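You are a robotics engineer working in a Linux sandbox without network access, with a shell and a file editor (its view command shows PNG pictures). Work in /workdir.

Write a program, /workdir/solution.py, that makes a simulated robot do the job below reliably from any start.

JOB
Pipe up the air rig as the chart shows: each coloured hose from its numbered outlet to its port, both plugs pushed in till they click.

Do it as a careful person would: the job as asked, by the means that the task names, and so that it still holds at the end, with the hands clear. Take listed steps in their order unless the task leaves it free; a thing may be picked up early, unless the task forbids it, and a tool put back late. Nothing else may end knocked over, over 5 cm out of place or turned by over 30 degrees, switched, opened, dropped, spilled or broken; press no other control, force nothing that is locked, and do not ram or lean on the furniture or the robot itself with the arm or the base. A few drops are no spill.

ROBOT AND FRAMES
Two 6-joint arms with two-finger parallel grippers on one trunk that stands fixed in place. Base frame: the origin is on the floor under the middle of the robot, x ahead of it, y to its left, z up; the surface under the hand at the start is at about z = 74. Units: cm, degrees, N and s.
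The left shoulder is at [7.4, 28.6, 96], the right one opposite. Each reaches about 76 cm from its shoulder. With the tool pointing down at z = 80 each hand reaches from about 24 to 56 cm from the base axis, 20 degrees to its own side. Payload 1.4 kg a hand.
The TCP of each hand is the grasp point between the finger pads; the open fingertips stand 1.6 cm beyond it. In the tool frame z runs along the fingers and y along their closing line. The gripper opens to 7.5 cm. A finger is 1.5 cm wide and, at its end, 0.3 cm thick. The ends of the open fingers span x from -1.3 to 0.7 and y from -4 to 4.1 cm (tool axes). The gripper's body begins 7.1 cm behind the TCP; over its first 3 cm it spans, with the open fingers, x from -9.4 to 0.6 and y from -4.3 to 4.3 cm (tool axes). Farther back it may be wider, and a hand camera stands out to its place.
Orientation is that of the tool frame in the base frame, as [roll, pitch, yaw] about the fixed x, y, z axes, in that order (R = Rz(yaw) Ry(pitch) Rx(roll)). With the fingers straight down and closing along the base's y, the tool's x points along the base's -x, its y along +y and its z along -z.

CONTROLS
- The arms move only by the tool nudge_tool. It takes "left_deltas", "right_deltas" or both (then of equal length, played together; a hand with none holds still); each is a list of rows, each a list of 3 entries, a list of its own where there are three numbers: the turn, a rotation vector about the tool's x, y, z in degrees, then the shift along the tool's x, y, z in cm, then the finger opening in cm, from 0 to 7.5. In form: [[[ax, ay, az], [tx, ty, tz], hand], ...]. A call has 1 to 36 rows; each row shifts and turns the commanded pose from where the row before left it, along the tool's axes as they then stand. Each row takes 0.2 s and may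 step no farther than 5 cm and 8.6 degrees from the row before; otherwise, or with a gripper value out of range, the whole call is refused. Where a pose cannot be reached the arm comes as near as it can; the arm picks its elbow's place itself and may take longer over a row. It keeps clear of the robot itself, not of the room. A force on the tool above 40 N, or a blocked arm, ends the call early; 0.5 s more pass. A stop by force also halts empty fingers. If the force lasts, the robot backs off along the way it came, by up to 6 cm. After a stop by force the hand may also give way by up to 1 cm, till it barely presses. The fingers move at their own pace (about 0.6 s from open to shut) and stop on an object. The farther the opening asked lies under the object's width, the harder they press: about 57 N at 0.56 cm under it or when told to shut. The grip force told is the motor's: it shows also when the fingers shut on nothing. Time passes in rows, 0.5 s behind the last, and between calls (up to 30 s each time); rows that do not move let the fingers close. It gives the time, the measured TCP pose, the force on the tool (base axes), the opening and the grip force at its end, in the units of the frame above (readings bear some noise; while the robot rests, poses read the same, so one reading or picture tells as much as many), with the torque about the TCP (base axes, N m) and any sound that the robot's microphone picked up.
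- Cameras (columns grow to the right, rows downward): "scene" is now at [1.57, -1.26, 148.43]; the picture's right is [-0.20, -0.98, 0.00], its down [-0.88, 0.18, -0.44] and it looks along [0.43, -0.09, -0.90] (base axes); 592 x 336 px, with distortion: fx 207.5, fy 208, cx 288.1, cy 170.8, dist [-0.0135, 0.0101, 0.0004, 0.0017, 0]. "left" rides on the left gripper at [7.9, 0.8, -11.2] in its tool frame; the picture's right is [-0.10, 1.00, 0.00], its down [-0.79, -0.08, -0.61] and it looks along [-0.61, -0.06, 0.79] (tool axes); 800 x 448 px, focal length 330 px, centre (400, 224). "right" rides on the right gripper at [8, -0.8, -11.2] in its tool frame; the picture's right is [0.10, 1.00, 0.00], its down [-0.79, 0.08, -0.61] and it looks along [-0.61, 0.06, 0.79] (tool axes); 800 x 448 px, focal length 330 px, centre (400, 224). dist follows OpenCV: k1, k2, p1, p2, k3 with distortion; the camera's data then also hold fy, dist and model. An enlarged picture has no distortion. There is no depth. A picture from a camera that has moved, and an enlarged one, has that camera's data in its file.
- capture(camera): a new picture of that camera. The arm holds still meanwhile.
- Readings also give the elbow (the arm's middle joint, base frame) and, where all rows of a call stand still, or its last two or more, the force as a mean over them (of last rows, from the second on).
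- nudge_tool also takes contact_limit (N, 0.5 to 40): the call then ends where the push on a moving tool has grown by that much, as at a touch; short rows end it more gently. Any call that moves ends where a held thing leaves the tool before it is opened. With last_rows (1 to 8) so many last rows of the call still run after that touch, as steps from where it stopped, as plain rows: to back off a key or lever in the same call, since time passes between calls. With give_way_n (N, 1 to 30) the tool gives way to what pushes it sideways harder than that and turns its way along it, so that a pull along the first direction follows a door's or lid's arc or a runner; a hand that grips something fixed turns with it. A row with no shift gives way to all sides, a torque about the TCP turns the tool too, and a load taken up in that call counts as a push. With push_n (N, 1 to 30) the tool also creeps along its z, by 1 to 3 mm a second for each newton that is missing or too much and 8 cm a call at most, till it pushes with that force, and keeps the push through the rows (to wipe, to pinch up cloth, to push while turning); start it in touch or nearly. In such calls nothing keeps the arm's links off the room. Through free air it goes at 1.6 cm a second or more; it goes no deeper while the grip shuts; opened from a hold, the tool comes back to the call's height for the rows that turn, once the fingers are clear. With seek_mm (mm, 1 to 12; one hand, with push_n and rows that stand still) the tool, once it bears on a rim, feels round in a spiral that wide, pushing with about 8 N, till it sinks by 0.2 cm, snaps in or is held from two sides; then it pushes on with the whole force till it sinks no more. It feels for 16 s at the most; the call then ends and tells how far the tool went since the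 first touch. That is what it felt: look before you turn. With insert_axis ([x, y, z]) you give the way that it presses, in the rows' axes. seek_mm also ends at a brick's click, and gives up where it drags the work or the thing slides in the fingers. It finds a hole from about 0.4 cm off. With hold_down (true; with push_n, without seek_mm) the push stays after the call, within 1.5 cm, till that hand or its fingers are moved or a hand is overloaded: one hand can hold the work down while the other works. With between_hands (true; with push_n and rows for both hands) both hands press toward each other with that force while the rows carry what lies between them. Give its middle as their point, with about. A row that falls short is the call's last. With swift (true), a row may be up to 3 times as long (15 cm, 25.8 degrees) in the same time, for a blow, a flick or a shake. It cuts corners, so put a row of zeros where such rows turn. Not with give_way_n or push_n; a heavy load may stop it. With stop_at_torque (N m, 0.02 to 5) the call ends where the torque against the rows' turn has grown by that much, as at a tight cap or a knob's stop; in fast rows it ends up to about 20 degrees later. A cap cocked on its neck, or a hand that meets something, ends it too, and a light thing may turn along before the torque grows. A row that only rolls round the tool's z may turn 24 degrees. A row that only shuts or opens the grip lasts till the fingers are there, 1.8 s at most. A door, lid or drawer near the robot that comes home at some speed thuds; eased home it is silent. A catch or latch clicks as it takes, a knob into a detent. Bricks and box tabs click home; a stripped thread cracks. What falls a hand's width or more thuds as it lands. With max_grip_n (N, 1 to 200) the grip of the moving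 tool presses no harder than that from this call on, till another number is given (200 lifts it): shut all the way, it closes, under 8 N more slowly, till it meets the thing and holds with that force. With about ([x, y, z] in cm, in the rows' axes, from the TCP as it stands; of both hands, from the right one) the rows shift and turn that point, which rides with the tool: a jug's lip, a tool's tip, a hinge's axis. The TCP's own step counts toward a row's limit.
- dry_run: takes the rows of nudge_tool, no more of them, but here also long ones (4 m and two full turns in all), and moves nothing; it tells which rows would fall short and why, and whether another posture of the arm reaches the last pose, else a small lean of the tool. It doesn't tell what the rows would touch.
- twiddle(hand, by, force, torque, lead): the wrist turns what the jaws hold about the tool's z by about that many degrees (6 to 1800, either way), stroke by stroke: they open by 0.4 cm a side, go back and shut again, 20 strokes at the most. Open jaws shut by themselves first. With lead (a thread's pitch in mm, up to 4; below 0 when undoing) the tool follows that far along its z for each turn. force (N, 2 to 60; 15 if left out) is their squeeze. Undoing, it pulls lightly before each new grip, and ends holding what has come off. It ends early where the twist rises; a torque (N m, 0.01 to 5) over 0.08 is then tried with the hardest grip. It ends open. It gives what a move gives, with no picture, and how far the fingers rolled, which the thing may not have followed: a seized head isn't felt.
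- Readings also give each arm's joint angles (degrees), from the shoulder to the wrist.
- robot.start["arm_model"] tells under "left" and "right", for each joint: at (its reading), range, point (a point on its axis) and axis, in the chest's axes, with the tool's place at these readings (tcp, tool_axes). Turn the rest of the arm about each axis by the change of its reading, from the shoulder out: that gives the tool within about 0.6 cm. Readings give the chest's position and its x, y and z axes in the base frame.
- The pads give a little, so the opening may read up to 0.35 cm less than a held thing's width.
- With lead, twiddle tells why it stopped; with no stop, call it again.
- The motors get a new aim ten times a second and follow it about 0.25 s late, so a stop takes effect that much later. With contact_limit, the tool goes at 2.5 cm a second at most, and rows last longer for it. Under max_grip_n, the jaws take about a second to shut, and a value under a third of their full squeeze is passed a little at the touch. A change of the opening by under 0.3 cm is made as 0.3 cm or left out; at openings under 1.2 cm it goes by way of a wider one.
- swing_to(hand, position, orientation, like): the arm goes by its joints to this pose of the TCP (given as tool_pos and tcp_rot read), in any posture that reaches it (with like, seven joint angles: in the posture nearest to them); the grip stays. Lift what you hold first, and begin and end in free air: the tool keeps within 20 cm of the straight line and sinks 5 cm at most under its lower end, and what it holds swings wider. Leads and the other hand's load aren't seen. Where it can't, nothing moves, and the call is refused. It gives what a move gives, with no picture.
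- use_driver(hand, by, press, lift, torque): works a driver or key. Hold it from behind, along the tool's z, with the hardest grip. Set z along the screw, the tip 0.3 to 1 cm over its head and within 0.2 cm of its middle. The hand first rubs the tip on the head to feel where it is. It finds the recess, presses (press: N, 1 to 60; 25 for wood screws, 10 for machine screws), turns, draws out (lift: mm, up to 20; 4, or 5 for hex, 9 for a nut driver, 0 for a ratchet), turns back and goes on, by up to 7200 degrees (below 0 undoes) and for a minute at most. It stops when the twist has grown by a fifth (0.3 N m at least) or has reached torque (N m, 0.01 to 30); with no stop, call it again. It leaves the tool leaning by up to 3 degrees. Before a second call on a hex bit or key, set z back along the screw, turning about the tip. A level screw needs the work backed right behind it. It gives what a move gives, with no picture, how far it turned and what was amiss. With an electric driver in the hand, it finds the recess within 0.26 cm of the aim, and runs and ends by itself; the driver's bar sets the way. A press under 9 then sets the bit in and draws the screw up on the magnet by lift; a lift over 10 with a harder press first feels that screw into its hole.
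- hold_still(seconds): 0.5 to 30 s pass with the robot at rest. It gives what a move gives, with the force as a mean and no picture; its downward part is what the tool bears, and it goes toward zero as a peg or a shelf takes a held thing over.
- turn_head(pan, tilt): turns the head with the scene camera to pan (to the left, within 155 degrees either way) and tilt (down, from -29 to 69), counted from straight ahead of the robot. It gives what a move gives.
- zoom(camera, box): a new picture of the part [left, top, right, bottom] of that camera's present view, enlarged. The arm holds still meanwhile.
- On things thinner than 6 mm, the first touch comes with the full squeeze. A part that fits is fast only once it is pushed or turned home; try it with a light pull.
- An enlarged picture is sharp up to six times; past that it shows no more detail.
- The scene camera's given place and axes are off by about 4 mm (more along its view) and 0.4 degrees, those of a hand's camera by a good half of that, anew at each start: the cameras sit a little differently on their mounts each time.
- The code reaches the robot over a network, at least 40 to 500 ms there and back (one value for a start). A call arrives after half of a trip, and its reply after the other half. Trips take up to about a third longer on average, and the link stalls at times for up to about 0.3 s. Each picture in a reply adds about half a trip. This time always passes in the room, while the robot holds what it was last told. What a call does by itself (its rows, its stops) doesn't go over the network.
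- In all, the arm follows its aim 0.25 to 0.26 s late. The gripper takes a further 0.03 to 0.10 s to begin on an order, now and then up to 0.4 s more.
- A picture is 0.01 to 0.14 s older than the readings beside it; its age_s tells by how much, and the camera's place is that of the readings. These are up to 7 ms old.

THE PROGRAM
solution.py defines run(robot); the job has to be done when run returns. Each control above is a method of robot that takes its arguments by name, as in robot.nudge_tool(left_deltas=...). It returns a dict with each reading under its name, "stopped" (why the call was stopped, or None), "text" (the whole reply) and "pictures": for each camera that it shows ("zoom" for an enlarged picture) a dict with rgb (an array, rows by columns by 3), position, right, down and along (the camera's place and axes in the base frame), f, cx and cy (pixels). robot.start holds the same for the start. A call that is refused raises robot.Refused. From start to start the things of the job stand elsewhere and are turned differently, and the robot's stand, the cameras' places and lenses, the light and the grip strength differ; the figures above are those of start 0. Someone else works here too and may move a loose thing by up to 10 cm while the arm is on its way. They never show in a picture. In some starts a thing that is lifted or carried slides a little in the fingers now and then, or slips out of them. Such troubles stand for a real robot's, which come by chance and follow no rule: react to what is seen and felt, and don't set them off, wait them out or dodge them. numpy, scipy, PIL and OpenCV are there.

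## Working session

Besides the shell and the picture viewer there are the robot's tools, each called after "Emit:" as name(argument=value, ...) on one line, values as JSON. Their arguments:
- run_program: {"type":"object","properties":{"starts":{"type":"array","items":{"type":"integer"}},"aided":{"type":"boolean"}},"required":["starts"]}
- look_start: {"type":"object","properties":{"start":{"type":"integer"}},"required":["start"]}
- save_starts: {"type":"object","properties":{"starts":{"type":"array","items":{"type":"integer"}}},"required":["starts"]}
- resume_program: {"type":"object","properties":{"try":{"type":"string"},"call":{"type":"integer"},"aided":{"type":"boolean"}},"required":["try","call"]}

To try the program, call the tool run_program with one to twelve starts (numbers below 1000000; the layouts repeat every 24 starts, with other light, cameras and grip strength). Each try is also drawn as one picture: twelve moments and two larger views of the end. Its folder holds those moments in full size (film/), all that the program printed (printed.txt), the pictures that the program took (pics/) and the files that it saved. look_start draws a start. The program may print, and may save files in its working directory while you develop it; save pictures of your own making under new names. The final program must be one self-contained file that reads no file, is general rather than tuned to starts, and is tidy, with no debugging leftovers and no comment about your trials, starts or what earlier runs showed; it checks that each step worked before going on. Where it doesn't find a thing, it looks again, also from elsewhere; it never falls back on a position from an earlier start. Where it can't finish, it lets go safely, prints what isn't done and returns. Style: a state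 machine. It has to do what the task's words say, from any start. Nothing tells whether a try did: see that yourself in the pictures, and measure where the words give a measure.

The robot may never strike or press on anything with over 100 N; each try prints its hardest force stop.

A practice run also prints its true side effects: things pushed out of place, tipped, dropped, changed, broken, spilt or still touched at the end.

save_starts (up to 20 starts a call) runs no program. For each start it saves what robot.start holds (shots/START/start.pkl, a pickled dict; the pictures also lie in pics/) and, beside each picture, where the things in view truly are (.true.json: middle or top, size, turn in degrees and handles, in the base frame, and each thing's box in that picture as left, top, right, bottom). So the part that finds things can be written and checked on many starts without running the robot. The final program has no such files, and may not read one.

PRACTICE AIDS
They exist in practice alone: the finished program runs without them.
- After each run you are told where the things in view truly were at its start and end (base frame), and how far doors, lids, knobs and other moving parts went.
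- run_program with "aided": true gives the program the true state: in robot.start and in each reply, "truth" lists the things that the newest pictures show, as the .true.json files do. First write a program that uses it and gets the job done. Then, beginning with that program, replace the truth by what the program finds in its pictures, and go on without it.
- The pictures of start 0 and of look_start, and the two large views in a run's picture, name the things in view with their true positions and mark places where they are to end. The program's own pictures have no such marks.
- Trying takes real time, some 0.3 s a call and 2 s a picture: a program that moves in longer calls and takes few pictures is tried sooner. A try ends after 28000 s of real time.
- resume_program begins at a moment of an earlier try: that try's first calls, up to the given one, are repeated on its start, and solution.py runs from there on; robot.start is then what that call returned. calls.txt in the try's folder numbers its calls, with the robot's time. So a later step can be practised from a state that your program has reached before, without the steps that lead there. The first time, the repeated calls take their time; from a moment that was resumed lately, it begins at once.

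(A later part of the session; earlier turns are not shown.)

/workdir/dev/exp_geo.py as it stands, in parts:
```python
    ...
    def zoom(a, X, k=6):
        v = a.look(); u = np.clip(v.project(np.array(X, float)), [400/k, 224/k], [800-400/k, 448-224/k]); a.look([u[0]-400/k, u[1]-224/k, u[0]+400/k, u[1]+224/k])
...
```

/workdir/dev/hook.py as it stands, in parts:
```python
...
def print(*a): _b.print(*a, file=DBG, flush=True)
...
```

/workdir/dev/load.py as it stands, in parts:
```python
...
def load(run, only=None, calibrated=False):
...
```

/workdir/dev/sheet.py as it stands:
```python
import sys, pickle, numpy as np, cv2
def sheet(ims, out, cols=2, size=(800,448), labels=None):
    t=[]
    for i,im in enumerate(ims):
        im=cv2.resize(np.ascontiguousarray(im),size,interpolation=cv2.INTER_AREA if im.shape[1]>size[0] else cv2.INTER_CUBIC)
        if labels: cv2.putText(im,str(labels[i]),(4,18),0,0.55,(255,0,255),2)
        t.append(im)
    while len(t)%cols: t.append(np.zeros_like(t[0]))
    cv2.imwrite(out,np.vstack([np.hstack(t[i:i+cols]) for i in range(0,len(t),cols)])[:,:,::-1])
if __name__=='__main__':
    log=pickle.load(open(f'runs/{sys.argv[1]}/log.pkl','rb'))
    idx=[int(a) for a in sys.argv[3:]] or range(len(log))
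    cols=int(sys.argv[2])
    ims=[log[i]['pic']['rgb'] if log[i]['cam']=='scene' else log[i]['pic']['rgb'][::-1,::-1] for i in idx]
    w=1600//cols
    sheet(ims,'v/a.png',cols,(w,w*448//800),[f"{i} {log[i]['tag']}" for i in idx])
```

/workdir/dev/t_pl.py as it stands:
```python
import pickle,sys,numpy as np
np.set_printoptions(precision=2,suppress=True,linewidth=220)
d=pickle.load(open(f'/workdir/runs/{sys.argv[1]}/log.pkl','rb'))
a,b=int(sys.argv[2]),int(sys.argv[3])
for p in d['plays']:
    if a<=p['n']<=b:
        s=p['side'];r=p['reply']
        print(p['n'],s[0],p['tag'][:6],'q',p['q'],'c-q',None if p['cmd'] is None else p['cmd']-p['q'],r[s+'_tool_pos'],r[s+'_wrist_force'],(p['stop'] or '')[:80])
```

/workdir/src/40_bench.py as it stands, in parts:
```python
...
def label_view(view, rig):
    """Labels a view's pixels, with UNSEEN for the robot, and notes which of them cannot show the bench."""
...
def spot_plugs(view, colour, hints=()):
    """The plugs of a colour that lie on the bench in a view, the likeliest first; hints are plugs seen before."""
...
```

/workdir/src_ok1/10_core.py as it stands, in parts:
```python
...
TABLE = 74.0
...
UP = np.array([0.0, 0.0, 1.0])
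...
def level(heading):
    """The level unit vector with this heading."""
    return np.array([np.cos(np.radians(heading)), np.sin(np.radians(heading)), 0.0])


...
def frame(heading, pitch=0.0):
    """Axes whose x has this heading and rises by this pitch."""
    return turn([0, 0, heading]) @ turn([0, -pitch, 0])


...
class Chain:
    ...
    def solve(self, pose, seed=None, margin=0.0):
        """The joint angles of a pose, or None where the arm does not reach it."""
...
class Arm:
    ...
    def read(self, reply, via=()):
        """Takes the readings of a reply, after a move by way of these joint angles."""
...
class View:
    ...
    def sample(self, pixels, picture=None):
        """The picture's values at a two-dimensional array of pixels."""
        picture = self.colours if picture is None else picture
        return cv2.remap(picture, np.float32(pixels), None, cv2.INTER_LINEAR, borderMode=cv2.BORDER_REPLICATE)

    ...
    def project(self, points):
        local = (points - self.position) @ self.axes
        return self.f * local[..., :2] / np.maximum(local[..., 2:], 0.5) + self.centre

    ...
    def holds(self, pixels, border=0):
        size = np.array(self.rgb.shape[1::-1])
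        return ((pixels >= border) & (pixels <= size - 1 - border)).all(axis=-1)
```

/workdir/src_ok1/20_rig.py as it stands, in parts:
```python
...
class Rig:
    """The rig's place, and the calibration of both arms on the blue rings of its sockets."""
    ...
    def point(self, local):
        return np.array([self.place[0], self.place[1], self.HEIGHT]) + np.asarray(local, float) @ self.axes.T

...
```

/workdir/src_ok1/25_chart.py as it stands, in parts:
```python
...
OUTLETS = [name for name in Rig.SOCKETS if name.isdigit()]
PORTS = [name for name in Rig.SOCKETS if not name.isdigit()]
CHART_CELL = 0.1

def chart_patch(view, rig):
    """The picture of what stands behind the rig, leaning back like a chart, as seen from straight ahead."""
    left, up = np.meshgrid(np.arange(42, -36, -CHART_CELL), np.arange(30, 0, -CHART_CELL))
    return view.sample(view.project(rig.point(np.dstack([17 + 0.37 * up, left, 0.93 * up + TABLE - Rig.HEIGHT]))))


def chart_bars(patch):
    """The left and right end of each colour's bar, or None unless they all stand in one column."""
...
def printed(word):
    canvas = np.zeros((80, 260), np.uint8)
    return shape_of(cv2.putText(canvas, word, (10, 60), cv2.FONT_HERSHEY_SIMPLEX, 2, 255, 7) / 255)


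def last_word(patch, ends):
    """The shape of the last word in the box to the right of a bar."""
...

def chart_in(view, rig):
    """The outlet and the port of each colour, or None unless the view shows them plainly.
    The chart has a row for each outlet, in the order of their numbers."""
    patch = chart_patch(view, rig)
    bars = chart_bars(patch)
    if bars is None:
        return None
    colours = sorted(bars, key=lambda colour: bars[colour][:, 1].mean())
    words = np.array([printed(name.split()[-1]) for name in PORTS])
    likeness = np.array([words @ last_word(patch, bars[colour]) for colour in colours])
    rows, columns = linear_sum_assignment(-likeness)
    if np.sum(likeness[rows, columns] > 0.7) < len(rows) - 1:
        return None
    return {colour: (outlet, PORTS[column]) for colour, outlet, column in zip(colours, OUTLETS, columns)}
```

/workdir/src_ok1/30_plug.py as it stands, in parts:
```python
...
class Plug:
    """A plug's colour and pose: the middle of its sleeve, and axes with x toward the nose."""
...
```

View /workdir/v/a.png

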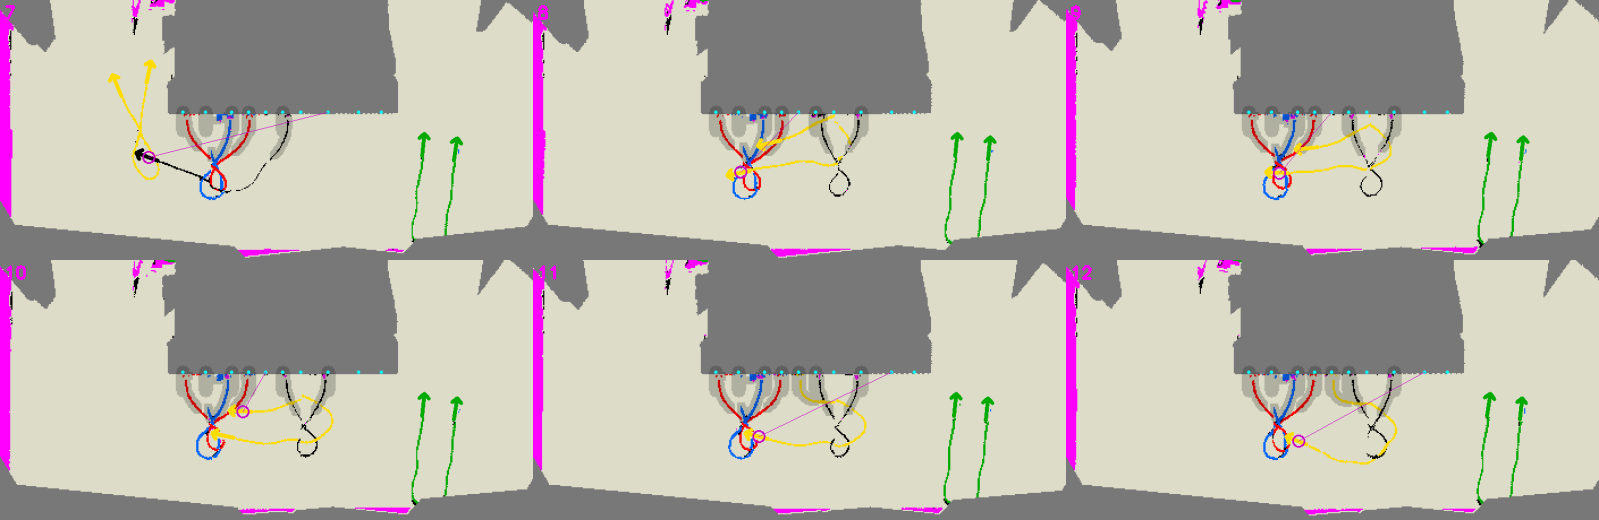

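```bash
cd /workdir && python dev/t_pl.py 027_start8 252 264 | cut -c1-200; sed -n '250,290p' runs/027_start8/calls.txt | cut -c1-110; python - <<'E'
import pickle
d=pickle.load(open('/workdir/runs/027_start8/log.pkl','rb'))
for p in d['plays']:
    if 252<=p['n']<=264: print(p['n'],p.get('force'),end='; ')
print(d['log'][-1]['rig'])
E
```

```text
252 l align q [  9.84  29.66 118.36   1.42  94.96   7.38] c-q [-0.65  1.2  -1.49  0.43 -0.91 -0.48] [47.13, 23.83, 78.45] [-7.5, -0.2, 1.4] 
254 l push q [  9.32  32.02 113.83   0.72  95.37   7.97] c-q [-0.58  0.73 -2.12 -3.31 -0.09 -0.53] [49.89, 23.84, 79.05] [-9.4, 0.4, 1.5] 
255 l push q [  9.32  32.54 113.77  -1.7   95.54   7.97] c-q [ -0.34  -0.39  -2.77 -15.67   2.61  -0.08] [50.72, 23.83, 79.12] [-9.0, 1.1, 2.3] 
256 l push q [  9.32  32.58 113.92  -1.31  95.54   8.04] c-q [ 0.   -0.05 -0.15 -0.39  0.   -0.07] [50.44, 23.73, 78.94] [0.2, -0.6, 0.9] 
257 l seat q [  9.23  32.88 112.88  -1.45  95.61   7.84] c-q [ -1.04  -0.96  -8.06 -25.48   2.98  -0.32] [51.14, 23.89, 79.27] [-33.3, 1.9, 1.6] 
258 l seat q [  9.23  32.81 113.22  -0.53  95.61   7.97] c-q [ 0.    0.07 -0.34 -0.92  0.   -0.13] [50.55, 23.76, 78.98] [0.3, -0.1, 0.8] 
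259 l seat q [  9.23  32.91 112.72  -0.32  95.61   7.88] c-q [ -1.04  -1.08  -8.87 -29.12   2.97  -0.29] [50.79, 23.82, 79.12] [-1.9, -0.9, 0.1] stopped in row 11 (left hand): the arm was blocked; the
261 l seat q [  9.23  32.94 112.83   0.03  95.61   7.88] c-q [ 0.   -0.03 -0.11 -0.35  0.   -0.01] [50.55, 23.71, 78.98] [0.6, -0.2, 1.7] 
262 l seat q [  9.23  32.95 112.54  -0.08  95.61   7.87] c-q [ -1.12  -1.38  -9.35 -32.19   3.23  -0.13] [50.81, 23.83, 79.14] [-1.0, -0.7, 1.4] stopped in row 11 (left hand): the arm was blocked; the
264 l seat q [  9.23  33.05 112.54   0.41  95.61   7.88] c-q [ 0.   -0.09 -0.   -0.49  0.   -0.01] [50.57, 23.72, 78.98] [-0.7, -0.1, 0.9] 
250 419.5 s nudge_tool
251 422.9 s nudge_tool
252 426.5 s nudge_tool
253 426.5 s zoom
254 430.2 s nudge_tool
255 432.2 s nudge_tool
256 433.7 s nudge_tool
257 436.5 s nudge_tool
258 438.5 s nudge_tool
259 441.7 s nudge_tool
260 442.5 s swing_to
261 443.6 s nudge_tool
262 446.2 s nudge_tool
263 447.0 s swing_to
264 448.1 s nudge_tool
265 449.9 s nudge_tool
266 453.5 s nudge_tool
267 453.5 s zoom
268 457.2 s nudge_tool
269 459.2 s nudge_tool
270 460.7 s nudge_tool
271 463.5 s nudge_tool
272 465.5 s nudge_tool
273 468.7 s nudge_tool
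274 469.5 s swing_to
275 470.7 s nudge_tool
276 473.2 s nudge_tool
277 474.0 s swing_to
278 475.1 s nudge_tool
279 476.9 s nudge_tool
280 480.4 s nudge_tool
281 480.5 s zoom
282 484.2 s nudge_tool
283 486.2 s nudge_tool
284 487.7 s nudge_tool
285 490.5 s nudge_tool
286 492.4 s nudge_tool
287 495.7 s nudge_tool
288 496.5 s swing_to
289 497.6 s nudge_tool
290 500.2 s nudge_tool
252 0.0; 254 3; 255 12; 256 None; 257 21; 258 None; 259 23; 261 None; 262 25; 264 None; [52.53840221  5.56686418 -0.08558059]
```

```bash
cd /workdir && cat > solution.py <<'E'
import numpy as np, cv2
from scipy.spatial.transform import Rotation as R
def ax(h,t): return (R.from_rotvec([0,0,h],degrees=True)*R.from_rotvec([0,-t,0],degrees=True)).as_matrix()@np.diag([-1.,1,-1])
def run(robot):
    e=R.from_matrix(ax(60,20)).as_euler('xyz',degrees=True).tolist()
    robot.swing_to(hand='right',position=[38,-10,92],orientation=e)
    e=R.from_matrix(ax(85,40)).as_euler('xyz',degrees=True).tolist()
    robot.swing_to(hand='right',position=[46,5,88],orientation=e)
    r=robot.swing_to(hand='right',position=[46.5,9,83],orientation=e)
    print(r['left_wrist_force'],r['left_tool_pos'],r['stopped'])
    p=robot.capture(camera='right')['pictures']['right']
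    l=np.array([np.array(p[k]) for k in('right','down','along')])@(np.array([52,23.8,80])-p['position'])
    u,v=p['f']*l[:2]/l[2]+[400,224]
    z=robot.zoom(camera='right',box=[int(u-125),int(v-70),int(u+125),int(v+70)])
    zl=robot.zoom(camera='left',box=[290,140,510,263])
    print([(t['centre'],t['yaw'],t['tilt']) for t in zl['truth'] if t['name']=='red hose plug'])
    cv2.imwrite('side.png',np.hstack([z['pictures']['zoom']['rgb'][::-1,::-1,::-1],zl['pictures']['zoom']['rgb'][::-1,::-1,::-1][:z['pictures']['zoom']['rgb'].shape[0]]]) if z['pictures']['zoom']['rgb'].shape[0]<=zl['pictures']['zoom']['rgb'].shape[0] else z['pictures']['zoom']['rgb'][::-1,::-1,::-1])
E
```

```text
(no output)
```

Emit:
resume_program(try="027_start8", call=257, aided=true)

```text
start 8: the program ran to its end; ended at 440 s after 6 calls; force stops 0; side effects: air red hose a is still touched; picture: runs/028_start8/film.png
truly, at the start (base frame, cm): blue air hose middle [38.9, 3.7, 74.3]; blue hose plug middle [50.6, 6.4, 74.6], turned -94.0 degrees; blue hose plug middle [50.0, -0.8, 74.6], turned -94.0 degrees; red air hose middle [25.9, -4.3, 74.3]; red hose plug middle [35.9, 3.3, 74.7], turned -67.0 degrees; red hose plug middle [37.6, -5.2, 74.6], turned -75.0 degrees; yellow air hose middle [54.4, 32.3, 74.3]; yellow hose plug middle [64.5, 41.4, 74.6], turned -64.0 degrees; yellow hose plug middle [67.7, 34.9, 74.6], turned -64.0 degrees; black air hose middle [39.7, 13.8, 74.3]; black hose plug middle [47.1, 23.1, 74.6], turned -56.0 degrees; black hose plug middle [51.2, 17.2, 74.6], turned -56.0 degrees; green air hose middle [33.4, -27.8, 74.3]; green hose plug middle [47.0, -26.6, 74.6], turned -100.0 degrees; green hose plug middle [45.8, -33.7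, 74.6], turned -100.0 degrees
truly, at the end (base frame, cm): blue air hose middle [48.8, 21.6, 77.2]; blue hose plug middle [52.4, 13.2, 77.6], turned -91.0 degrees; blue hose plug middle [52.4, 18.8, 77.6], turned -90.0 degrees; red air hose middle [41.2, 16.3, 75.9]; red hose plug middle [52.0, 23.7, 77.6], turned -89.0 degrees; red hose plug middle [52.4, 9.4, 77.6], turned -90.0 degrees; yellow air hose middle [54.4, 32.3, 74.3]; yellow hose plug middle [64.5, 41.4, 74.6], turned -64.0 degrees; yellow hose plug middle [67.7, 34.9, 74.6], turned -64.0 degrees; black air hose middle [30.4, 31.0, 74.3]; black hose plug middle [42.0, 33.7, 74.6], turned -93.0 degrees; black hose plug middle [41.6, 27.0, 74.6], turned -91.0 degrees; green air hose middle [33.4, -27.8, 74.3]; green hose plug middle [47.0, -26.6, 74.6], turned -100.0 degrees; green hose plug middle [45.8, -33.7, 74.6], turned -100.0 degrees; air chart middle [77.2, -0.6, 87.3], turned -88.0 degrees
[-32.6, 2.1, 2.2] [51.15, 23.9, 79.27] None
[([52.0, 23.7, 77.6], -89.0, 90), ([52.4, 9.4, 77.6], -90.0, 90)]
```

```bash
cd /workdir/dev && ls ../runs/028_start8/pics | grep png; python - <<'E'
import cv2,glob
from sheet import sheet
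fs=sorted(glob.glob('../runs/028_start8/pics/*zoom.png'))[-2:]
sheet([cv2.imread(f)[::-1,::-1,::-1] for f in fs],'../v/a.png',2,(800,448))
E
```

```text
303_right.png
304_zoom.png
305_zoom.png
```

View /workdir/v/a.png

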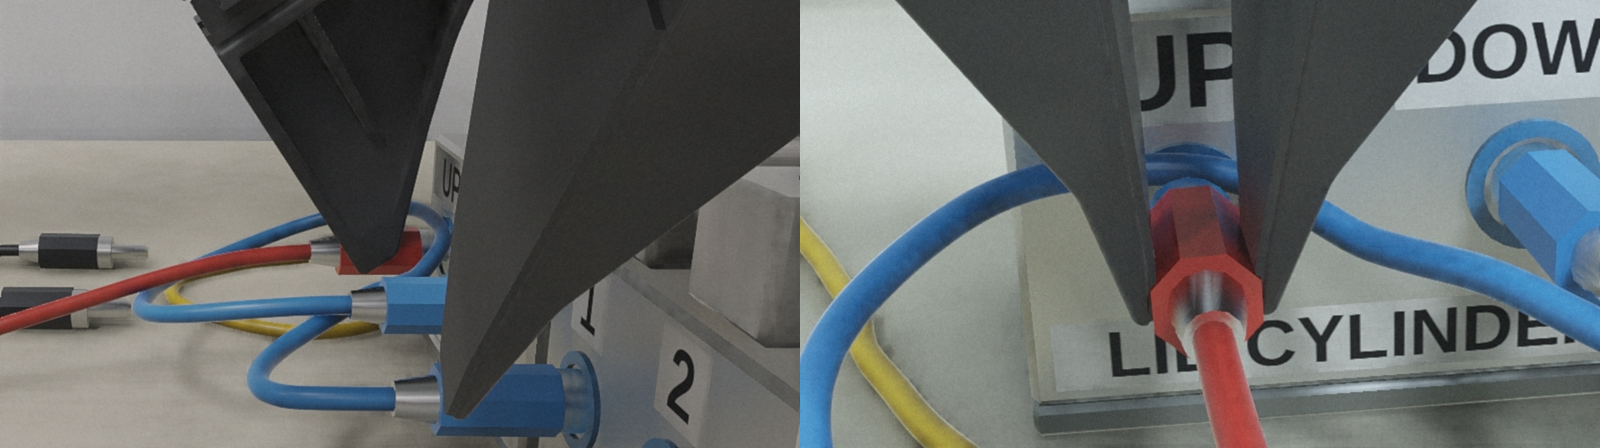

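```bash
cd /workdir && cat > dev/t_raised.py <<'E'
import re,sys,pickle,numpy as np
n=0
for run in sys.argv[1:]:
    d=pickle.load(open(f'/workdir/runs/{run}/log.pkl','rb')); txt=open(f'/workdir/runs/{run}/dbg.txt').read()
    for m in re.finditer(r'#(\d+) call (\d+).*? (left|right) (\w+) \[ ?(\S+) +(\S+) ?\] h(\S+) t\S+ o\S+  -> (.*)\n(.*)\n(.*)',txt):
        k=int(m[1]); col=m[4]; p=np.array([float(m[5]),float(m[6])]); n+=1
        for l in d['log']:
            if l.get('k')==k+1 and l['tag']=='take_plug':
                ts=[t for t in l['truth'] if t['name']==col+' hose plug']
                if not ts: break
                t=min(ts,key=lambda t:np.linalg.norm(t['centre'][:2]-p))
                if t['centre'][2]>74.75 or t['tilt']<86: print(run,k,col,t['centre'],t['tilt'],m[8][:10],m[9][:14],m[10][:45])
                break
print(n)
E
python dev/t_raised.py $(ls runs | grep -E '^02[67]')
```

```text
027_start1 8 yellow [35.1, 18.7, 75.7] 76 3   settled 1.01   held [1.14 0.02 0.43] pitch -15.3 score 0.4
027_start1 9 yellow [34.8, 17.2, 75.9] 77 3   settled 0.92   held [0.58 0.04 0.73] pitch -8.6 score 0.45
027_start1 11 yellow [34.1, 14.6, 76.0] 87 SWING OVER   settled 0.73   held [0.38 0.05 0.82] pitch -7.5 score 0.47
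027_start1 12 yellow [33.3, 13.4, 75.3] 97 SWING OVER   settled 0.62   held [-0.04  0.06  1.06] pitch 5.4 score 0.
027_start11 9 yellow [30.8, 22.4, 74.8] 84 (array([28   settled 0.32 #10 call 433 t 727 n=3 cpu 0.0 right yellow [
027_start11 11 yellow [35.8, 20.3, 75.0] 74 SWING OVER   settled 0.57   held [-0.29  0.05  1.25] pitch -9.2 score 0
027_start4 7 black [39.5, 25.2, 74.7] 85 CLAMP SHUT   settled 0.22   held [-0.27 -0.01  1.25] pitch -3.2 score 0
027_start9 10 yellow [50.2, 24.9, 74.9] 99 (array([ 4   settled 0.26 #11 call 538 t 1128 n=2 cpu 0.1 right yellow 
027_start9 12 yellow [52.2, 0.5, 77.6] 90 SWING OVER Trouble: the p   > recover 575
027_start9 13 yellow [21.0, -10.3, 73.3] 68 (array([ 4 Trouble: a pos   > recover 599
027_start9 15 yellow [21.0, -8.0, 73.2] 67 (array([ 4   settled 0.05 Trouble: a pose is out of reach
122
```

```bash
cd /workdir/dev && cat load.py t_plan.py t_hov.py
```

```text
import glob, json, pickle, sys, numpy as np, cv2
np.set_printoptions(precision=2, suppress=True, linewidth=200)
exec(''.join(open(f).read() for f in sorted(glob.glob('/workdir/src/*.py'))))
from sheet import sheet
class Fake:
    def __init__(s, start): s.start = start
def load(run, only=None, calibrated=False):
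    d = pickle.load(open(f'/workdir/runs/{run}/log.pkl', 'rb'))
    arms = {s: Arm(Fake(d['start']), s) for s in SIDES}; views = []
    files = sorted((f[:-4] for f in glob.glob(f'/workdir/runs/{run}/pics/*.png') if '/000_' not in f), key=lambda f: int(f.split('/')[-1].split('_')[0]))
    if len(files) != len(d['log']): print('!! pictures', len(files), 'log', len(d['log']))
    for i, (l, f) in enumerate(zip(d['log'], files)):
        if only is not None and not only(i, l): continue
        pic = json.load(open(f + '.json'))
        pic['rgb'] = cv2.imread(f + '.png')[:, :, ::-1]
        a = arms[l['side']]; a.read(l['reply'])
        if calibrated: a.offset, a.mount, a.base, a.gains, a.q = l['offset'], l['mount'], l['base'], l['gains'], l['q']
        v = View(a, pic); v.log = l; v.i = i; views.append(v)
    return arms, views
def show(ims, cols=4, labels=None, flip=True, w=1600):
    sheet([im[::-1, ::-1] if flip else im for im in ims], '/workdir/v/a.png', cols, (w // cols, w // cols * ims[0].shape[0] // ims[0].shape[1]), labels)
def true_plugs(views):
    T = {}
    for v in views:
        for t in v.log['truth'] or []:
            if 'plug' in t['name']: T[t['name'], tuple(t['centre'])] = t
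    return list(T.values())
def draw_plug(im, v, p, k=1):
    pts, ways, kind = p.outline(v)
    for u, c in zip(v.project(p.place + pts @ p.axes.T), kind):
        cv2.circle(im, tuple(np.int32(((u + 0.5) * k - 0.5) * 16)), 20, {1: (0, 255, 255), -1: (255, 0, 255), 0: (0, 255, 0)}[int(c)], -1, cv2.LINE_AA, 4)
    return im
def tplug(t):
    A = frame(t['yaw'] + 90); return Plug(t['name'].split()[0], np.array(t['centre']) - 0.6 * A[:, 0] + [0, 0, 0.05], A)
from load import *
import time
hook=open('/workdir/dev/hook.py').read(); exec(hook[hook.index('PAL='):hook.index('MAPS = []')])
CHART={'blue': ('1', 'LID DOWN'), 'red': ('2', 'LID UP'), 'yellow': ('3', 'SWING OVER'), 'black': ('4', 'CLAMP SHUT'), 'green': ('5', 'SWING HOME')}
def bench_at(run,k):
    arms,views=load(run,lambda i,l:l['tag']=='survey' and l['k']==k,True); views=views[-8:]
    arms['left'].other,arms['right'].other=arms['right'],arms['left']
    rig=Rig(arms); l=views[-1].log; rig.place=l['rig']
    for v in views:
        for s,a in arms.items(): a.q=v.log['qs'][s]
        label_view(v,rig)
    filled=l['filled']; loose=Counter(c for c,ns in CHART.items() for n in ns if n not in filled)
    b=Bench(rig,views,loose,filled); b.guess_hidden(loose,filled); return rig,b,filled,views
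if __name__=='__main__':
    ims=[]
    for a in sys.argv[1:]:
        run,ks=a.split(':')
        for k in map(int,ks.split(',')):
            rig,b,filled,views=bench_at(run,k); t=time.process_time()
            m=Planner(rig,b,CHART,filled,[]).next_move(); G=m and m.grasp
            print(run,k,'%.1fs'%(time.process_time()-t),m and '%s %s %s h%.0f t%.0f o%.1f %s -> %s' % (m.arm.side, m.plug.colour, G.place[:2], G.heading, G.tilt, G.opening, 'HOSE' * G.by_hose, m.socket or (m.spot[0][:2], round(m.spot[1]))),[n for c,ns in CHART.items() for n in ns if plug_shown(views,rig,n,c)!=(n in filled)])
            ims.append(draw_bench(b,m)[::-1,::-1][110:570,60:1000])
    cols=2 if len(ims)<=4 else 3 if len(ims)<=9 else 4; w=1600//cols
    sheet(ims,'/workdir/v/a.png',cols,(w,w*460//940),list(range(len(ims))))
from load import *
hook=open('/workdir/dev/hook.py').read(); exec(hook[hook.index('PAL='):hook.index('MAPS = []')])
ims=[]
for a in sys.argv[1:]:
    run,k,colour=a.split(':')
    arms,views=load(run,lambda i,l:l['tag'].startswith('take') and l['k']==int(k)+1,True)
    arms['left'].other,arms['right'].other=arms['right'],arms['left']
    v=views[-1]; rig=Rig(arms); rig.place=v.log['rig']
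    for s,A in arms.items(): A.q=v.log['qs'][s]
    label_view(v,rig); ps=spot_plugs(v,colour,[tplug(t) for t in v.log["truth"] if t["name"].startswith(colour) and "plug" in t["name"] and t["centre"][2]<76]); print(run,k,[(p.place,round(p.heading),round(p.score,2)) for p in ps])
    im=v.rgb.copy()
    ims+=[im[60:330,200:600],PAL[v.labels][60:330,200:600]]
show(ims,4 if len(ims)>2 else 2)
```

```bash
cd /workdir/dev && cat > t_tri.py <<'E'
from load import *
import re
out=[]
for run in sys.argv[1:]:
    txt=open(f'/workdir/runs/{run}/dbg.txt').read()
    for m in re.finditer(r'#(\d+) call (\d+).*? (left|right) (\w+) \[ ?(\S+) +(\S+) ?\] h(\S+) t\S+ o\S+  -> (.*)\n',txt):
        k=int(m[1]); col=m[4]; p=np.array([float(m[5]),float(m[6]),74.65])
        arms,views=load(run,lambda i,l:(l['tag']=='survey' and l['k']==k) or (l['tag']=='take_plug' and l['k']==k+1),True)
        arms['left'].other,arms['right'].other=arms['right'],arms['left']
        if views[-1].log['tag']!='take_plug': continue
        rig=Rig(arms); rig.place=views[-1].log['rig']
        ts=[t for t in views[-1].log['truth'] if t['name']==col+' hose plug']
        if not ts: continue
        t=min(ts,key=lambda t:np.linalg.norm(t['centre']-p)); hd=float(m[7])
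        A=frame(t['yaw']+90); A=A if A[:,0]@level(hd)>0 else frame(t['yaw']-90)
        true=np.array(t['centre'])-0.6*A[:,0]+[rig.place[0]-(round((rig.place[0]-48.43)/5)*5+48.43),rig.place[1]-(round((rig.place[1]+4.41)/5)*5-4.41),0.03]
        rays=[]
        for v in views:
            for s,a in arms.items(): a.q=v.log['qs'][s]
            if not v.holds(v.project(p),5): continue
            label_view(v,rig)
            ps=[q for q in spot_plugs(v,col,[Plug(col,p,frame(hd))] if v.log['tag']=='take_plug' else []) if np.linalg.norm(q.place-p)<2.5]
            if ps: q=min(ps,key=lambda q:np.linalg.norm(q.place-p)); rays.append((v.log['tag'],v.position,q.place,q.score))
        out.append((run,k,true,A,rays))
pickle.dump(out,open('tri_%s.pkl'%sys.argv[1],'wb'))
E
export OMP_NUM_THREADS=1; (time python t_tri.py 027_start1 027_start11 027_start3 027_start4 &  python t_tri.py 027_start7 027_start8 027_start9 026_start5; wait) 2>&1 | tail -5
cat > t_tri2.py <<'E'
import pickle,glob,numpy as np
np.set_printoptions(precision=2,suppress=True,linewidth=200)
E=[]
for f in glob.glob('tri_*.pkl'):
  for run,k,true,A,rays in pickle.load(open(f,'rb')):
    if not rays or rays[-1][0]!='take_plug': continue
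    N=np.zeros((3,3)); b=np.zeros(3)
    for tag,c,p,s in rays:
        d=(p-c); L=np.linalg.norm(d); d/=L; w=1/(0.008*L)**2; P=np.eye(3)-np.outer(d,d); N+=w*P; b+=w*P@p
    N[2,2]+=1/1.0**2; b[2]+=74.65
    x=np.linalg.solve(N,b); sd=np.sqrt(np.linalg.inv(N)[2,2])
    e0=(rays[-1][2]-true)@A; e1=(x-true)@A
    if true[2]>74.8 or abs(x[2]-74.65)>0.4: print(run,k,len(rays),'z %.2f est %.2f sd %.2f'%(true[2],x[2],sd),e0,e1)
    if true[2]<=74.8: E.append(np.r_[e0,e1])
E=np.array(E); print(len(E),E.mean(0),E.std(0))
E
python t_tri2.py
```

```text
real	0m55.476s
user	0m46.936s
sys	0m2.880s
027_start1 8 8 z 75.73 est 76.14 sd 0.14 [ 2.31 -0.29 -1.08] [0.19 0.12 0.41]
027_start1 9 8 z 75.93 est 76.30 sd 0.15 [ 2.66 -0.13 -1.28] [0.36 0.09 0.37]
027_start1 11 8 z 76.03 est 76.26 sd 0.15 [ 2.17 -0.03 -1.38] [0.17 0.06 0.23]
027_start1 12 7 z 75.33 est 75.50 sd 0.17 [ 1.12  0.3  -0.68] [-0.18  0.09  0.17]
027_start11 6 5 z 74.63 est 75.06 sd 0.26 [ 0.35 -0.27  0.02] [-0.43 -0.16  0.43]
027_start11 9 4 z 74.83 est 74.82 sd 0.21 [ 1.5  -0.07 -0.18] [ 1.24 -0.07 -0.01]
027_start11 10 3 z 74.63 est 75.21 sd 0.24 [0.9  0.11 0.02] [0.07 0.15 0.58]
027_start11 11 8 z 75.03 est 75.45 sd 0.16 [ 1.28  0.45 -0.38] [0.3  0.3  0.42]
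027_start4 5 5 z 74.63 est 75.17 sd 0.26 [ 0.45 -0.14  0.02] [-0.47 -0.1   0.54]
027_start4 11 5 z 74.83 est 74.80 sd 0.24 [ 0.15 -0.2  -0.18] [ 0.02 -0.27 -0.03]
027_start9 8 7 z 74.63 est 75.05 sd 0.21 [0.6  0.13 0.02] [-0.24  0.06  0.42]
027_start9 10 6 z 74.93 est 74.94 sd 0.19 [ 0.29  0.17 -0.28] [-0.3  -0.04  0.01]
027_start9 15 2 z 73.23 est 74.08 sd 0.22 [0.06 0.49 1.42] [ 0.58 -0.09  0.85]
026_start5 9 6 z 74.63 est 75.18 sd 0.20 [ 0.52 -0.24  0.02] [-0.63 -0.2   0.55]
101 [ 0.1  -0.02  0.04 -0.14 -0.03  0.16] [0.23 0.19 0.19 0.19 0.17 0.2 ]
```

```bash
cd /workdir/dev && cat t_ch2.py; cat > t_ch3.py <<'E'
from load import *
run=sys.argv[1]
arms,views=load(run,lambda i,l:l['tag']=='read_chart',True)
rig=Rig(arms); rig.place=views[-1].log['rig']; print(rig.place,[t for t in views[-1].log['truth'] if 'chart' in t['name']])
ims=[];labs=[]
for v in views[:12]:
    p=chart_patch(v,rig); b=chart_bars(p); s=''
    if b:
        words=np.array([printed(n.split()[-1]) for n in PORTS]); cs=sorted(b,key=lambda c:b[c][:,1].mean())
        s=str(np.round([(words@last_word(p,b[c])).max() for c in cs],2))
    ims.append(np.uint8(np.clip(p,0,1)*255)); labs.append(v.log['side'][0]+' '+s)
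sheet(ims,'/workdir/v/a.png',3,(533,205),labs)
E
python t_ch3.py 027_start6
```

```text
import load,pickle
D=pickle.load(open('/workdir/v/chviews.pkl','rb'))
for s,p in D:
    load.chart_patch=lambda a,b:p
    c=load.chart_in(None,None); print(s,c and ' '.join(k[:3]+v[0]+v[1].split()[-1] for k,v in c.items()),end=' | ')
[52.87 10.06 -0.59] [{'name': 'air chart', 'centre': [78.1, 9.0, 87.3], 'size': [42.0, 19.3, 26.5], 'yaw': -99.0, 'tilt': 0, 'foot_top_z': [74.0, 100.5]}]
```

View /workdir/v/a.png

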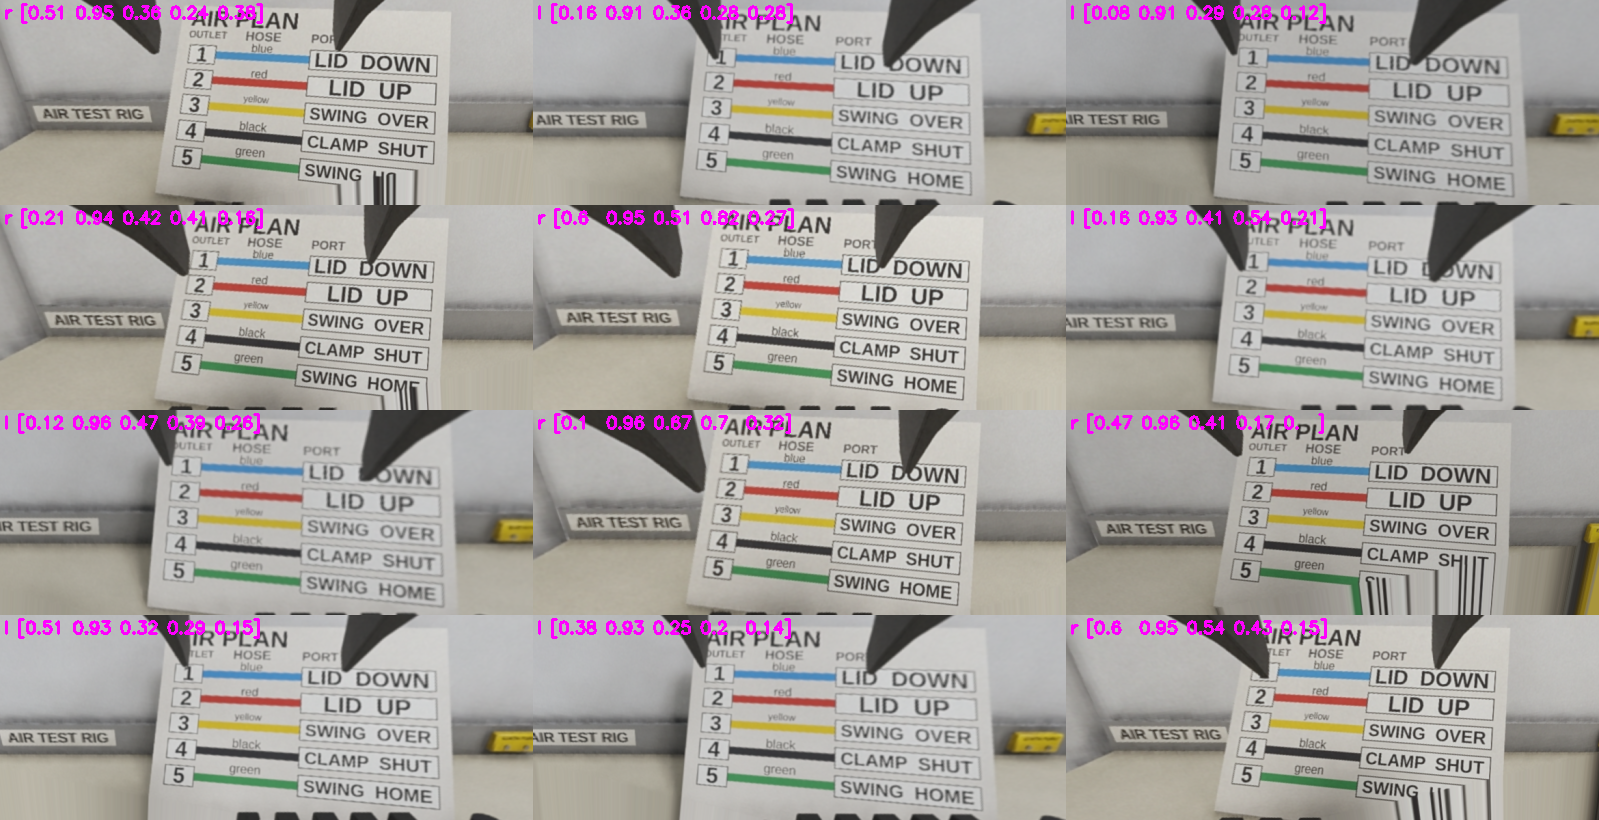

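```bash
cd /workdir && cp -r src src_ctx5 && python - <<'E'
import re
def sub(f,a,b):
    s=open(f).read(); assert s.count(a)==1,(f,a,s.count(a)); open(f,'w').write(s.replace(a,b))
f='src/25_chart.py'
sub(f,'''def chart_patch(view, rig):
    """The picture of what stands behind the rig, leaning back like a chart, as seen from straight ahead."""
    left, up = np.meshgrid(np.arange(42, -36, -CHART_CELL), np.arange(30, 0, -CHART_CELL))
    return view.sample(view.project(rig.point(np.dstack([17 + 0.37 * up, left, 0.93 * up + TABLE - Rig.HEIGHT]))))
''','''def chart_patch(view, rig, heading):
    """The picture of what stands behind the rig, leaning back like a chart with this heading, as seen from straight ahead."""
    left, up = np.meshgrid(np.arange(42, -36, -CHART_CELL), np.arange(30, 0, -CHART_CELL))
    points = np.dstack([0.37 * up, left, 0.93 * up]) @ frame(heading).T
    return view.sample(view.project(rig.point(points + [17, 0, TABLE - Rig.HEIGHT])))
''')
s=open(f).read(); i=s.index('def chart_in(')
s=s[:i]+'''def chart_rows(view, rig):
    """The colour, outlet and port of those rows of the chart that a view shows plainly.
    The chart has a row for each outlet, in the order of their numbers."""
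    patches = (chart_patch(view, rig, heading) for heading in range(-15, 16, 3))
    found = [(patch, bars) for patch in patches for bars in [chart_bars(patch)] if bars]
    if not found:
        return []
    patch, bars = min(found, key=lambda pair: abs(sum(ends[1, 1] - ends[0, 1] for ends in pair[1].values())))
    colours = sorted(bars, key=lambda colour: bars[colour][:, 1].mean())
    words = np.array([printed(name.split()[-1]) for name in PORTS])
    likeness = np.array([words @ last_word(patch, bars[colour]) for colour in colours])
    rows, columns = linear_sum_assignment(-likeness)
    plain = likeness[rows, columns] > 0.7
    return [(colours[row], OUTLETS[row], PORTS[columns[row]]) for row in rows if plain[row] or plain.sum() == len(rows) - 1]
'''
open(f,'w').write(s)
E
cd dev; cat > t_ch3.py <<'E'
from load import *
import time
GOOD={('blue','1','LID DOWN'),('red','2','LID UP'),('yellow','3','SWING OVER'),('black','4','CLAMP SHUT'),('green','5','SWING HOME')}
for run in sys.argv[1:]:
    try: arms,views=load(run,lambda i,l:l['tag']=='read_chart',True)
    except Exception as e: continue
    if not views: continue
    rig=Rig(arms); rig.place=views[-1].log['rig']; t=time.process_time()
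    rs=[chart_rows(v,rig) for v in views]
    print(run,[t['yaw'] for t in views[-1].log['truth'] if 'chart' in t['name']],' '.join(''.join(r[1] if r in GOOD else 'X' for r in rows) or '-' for rows in rs),'%.1fs'%((time.process_time()-t)/len(views)))
E
OMP_NUM_THREADS=1 python t_ch3.py $(ls ../runs | grep -E '^02[3567]')
```

```text
023_start0 [-96.0] 12345 12345 12345 12345 12345 12345 12345 12345 0.4s
023_start13 [-93.0] 12 12345 0.4s
023_start15 [-96.0] 12345 12345 12345 12345 0.4s
023_start2 [-84.0] 12345 12345 0.4s
023_start5 [-87.0] 12345 12345 0.4s
023_start8 [-88.0] 12345 12345 0.4s
026_start0 [-96.0] 12345 12345 12345 12345 12345 0.4s
026_start13 [-93.0] 12345 12345 0.4s
026_start5 [-87.0] 12345 12345 0.4s
026_start8 [-88.0] 12345 12345 0.5s
027_start1 [-91.0] 12345 - 12345 0.3s
027_start11 [-87.0] 12345 12345 0.4s
027_start3 [-94.0] 12345 12345 0.4s
027_start4 [-87.0] 12345 12345 0.4s
027_start6 [-99.0] 12345 12345 12345 234 12345 12345 12345 12345 123 12345 12345 12345 0.4s
027_start7 [-96.0] 12345 12345 12345 12345 0.4s
027_start8 [-88.0] 12345 12345 0.4s
027_start9 [-88.0] 12345 12345 0.4s
```

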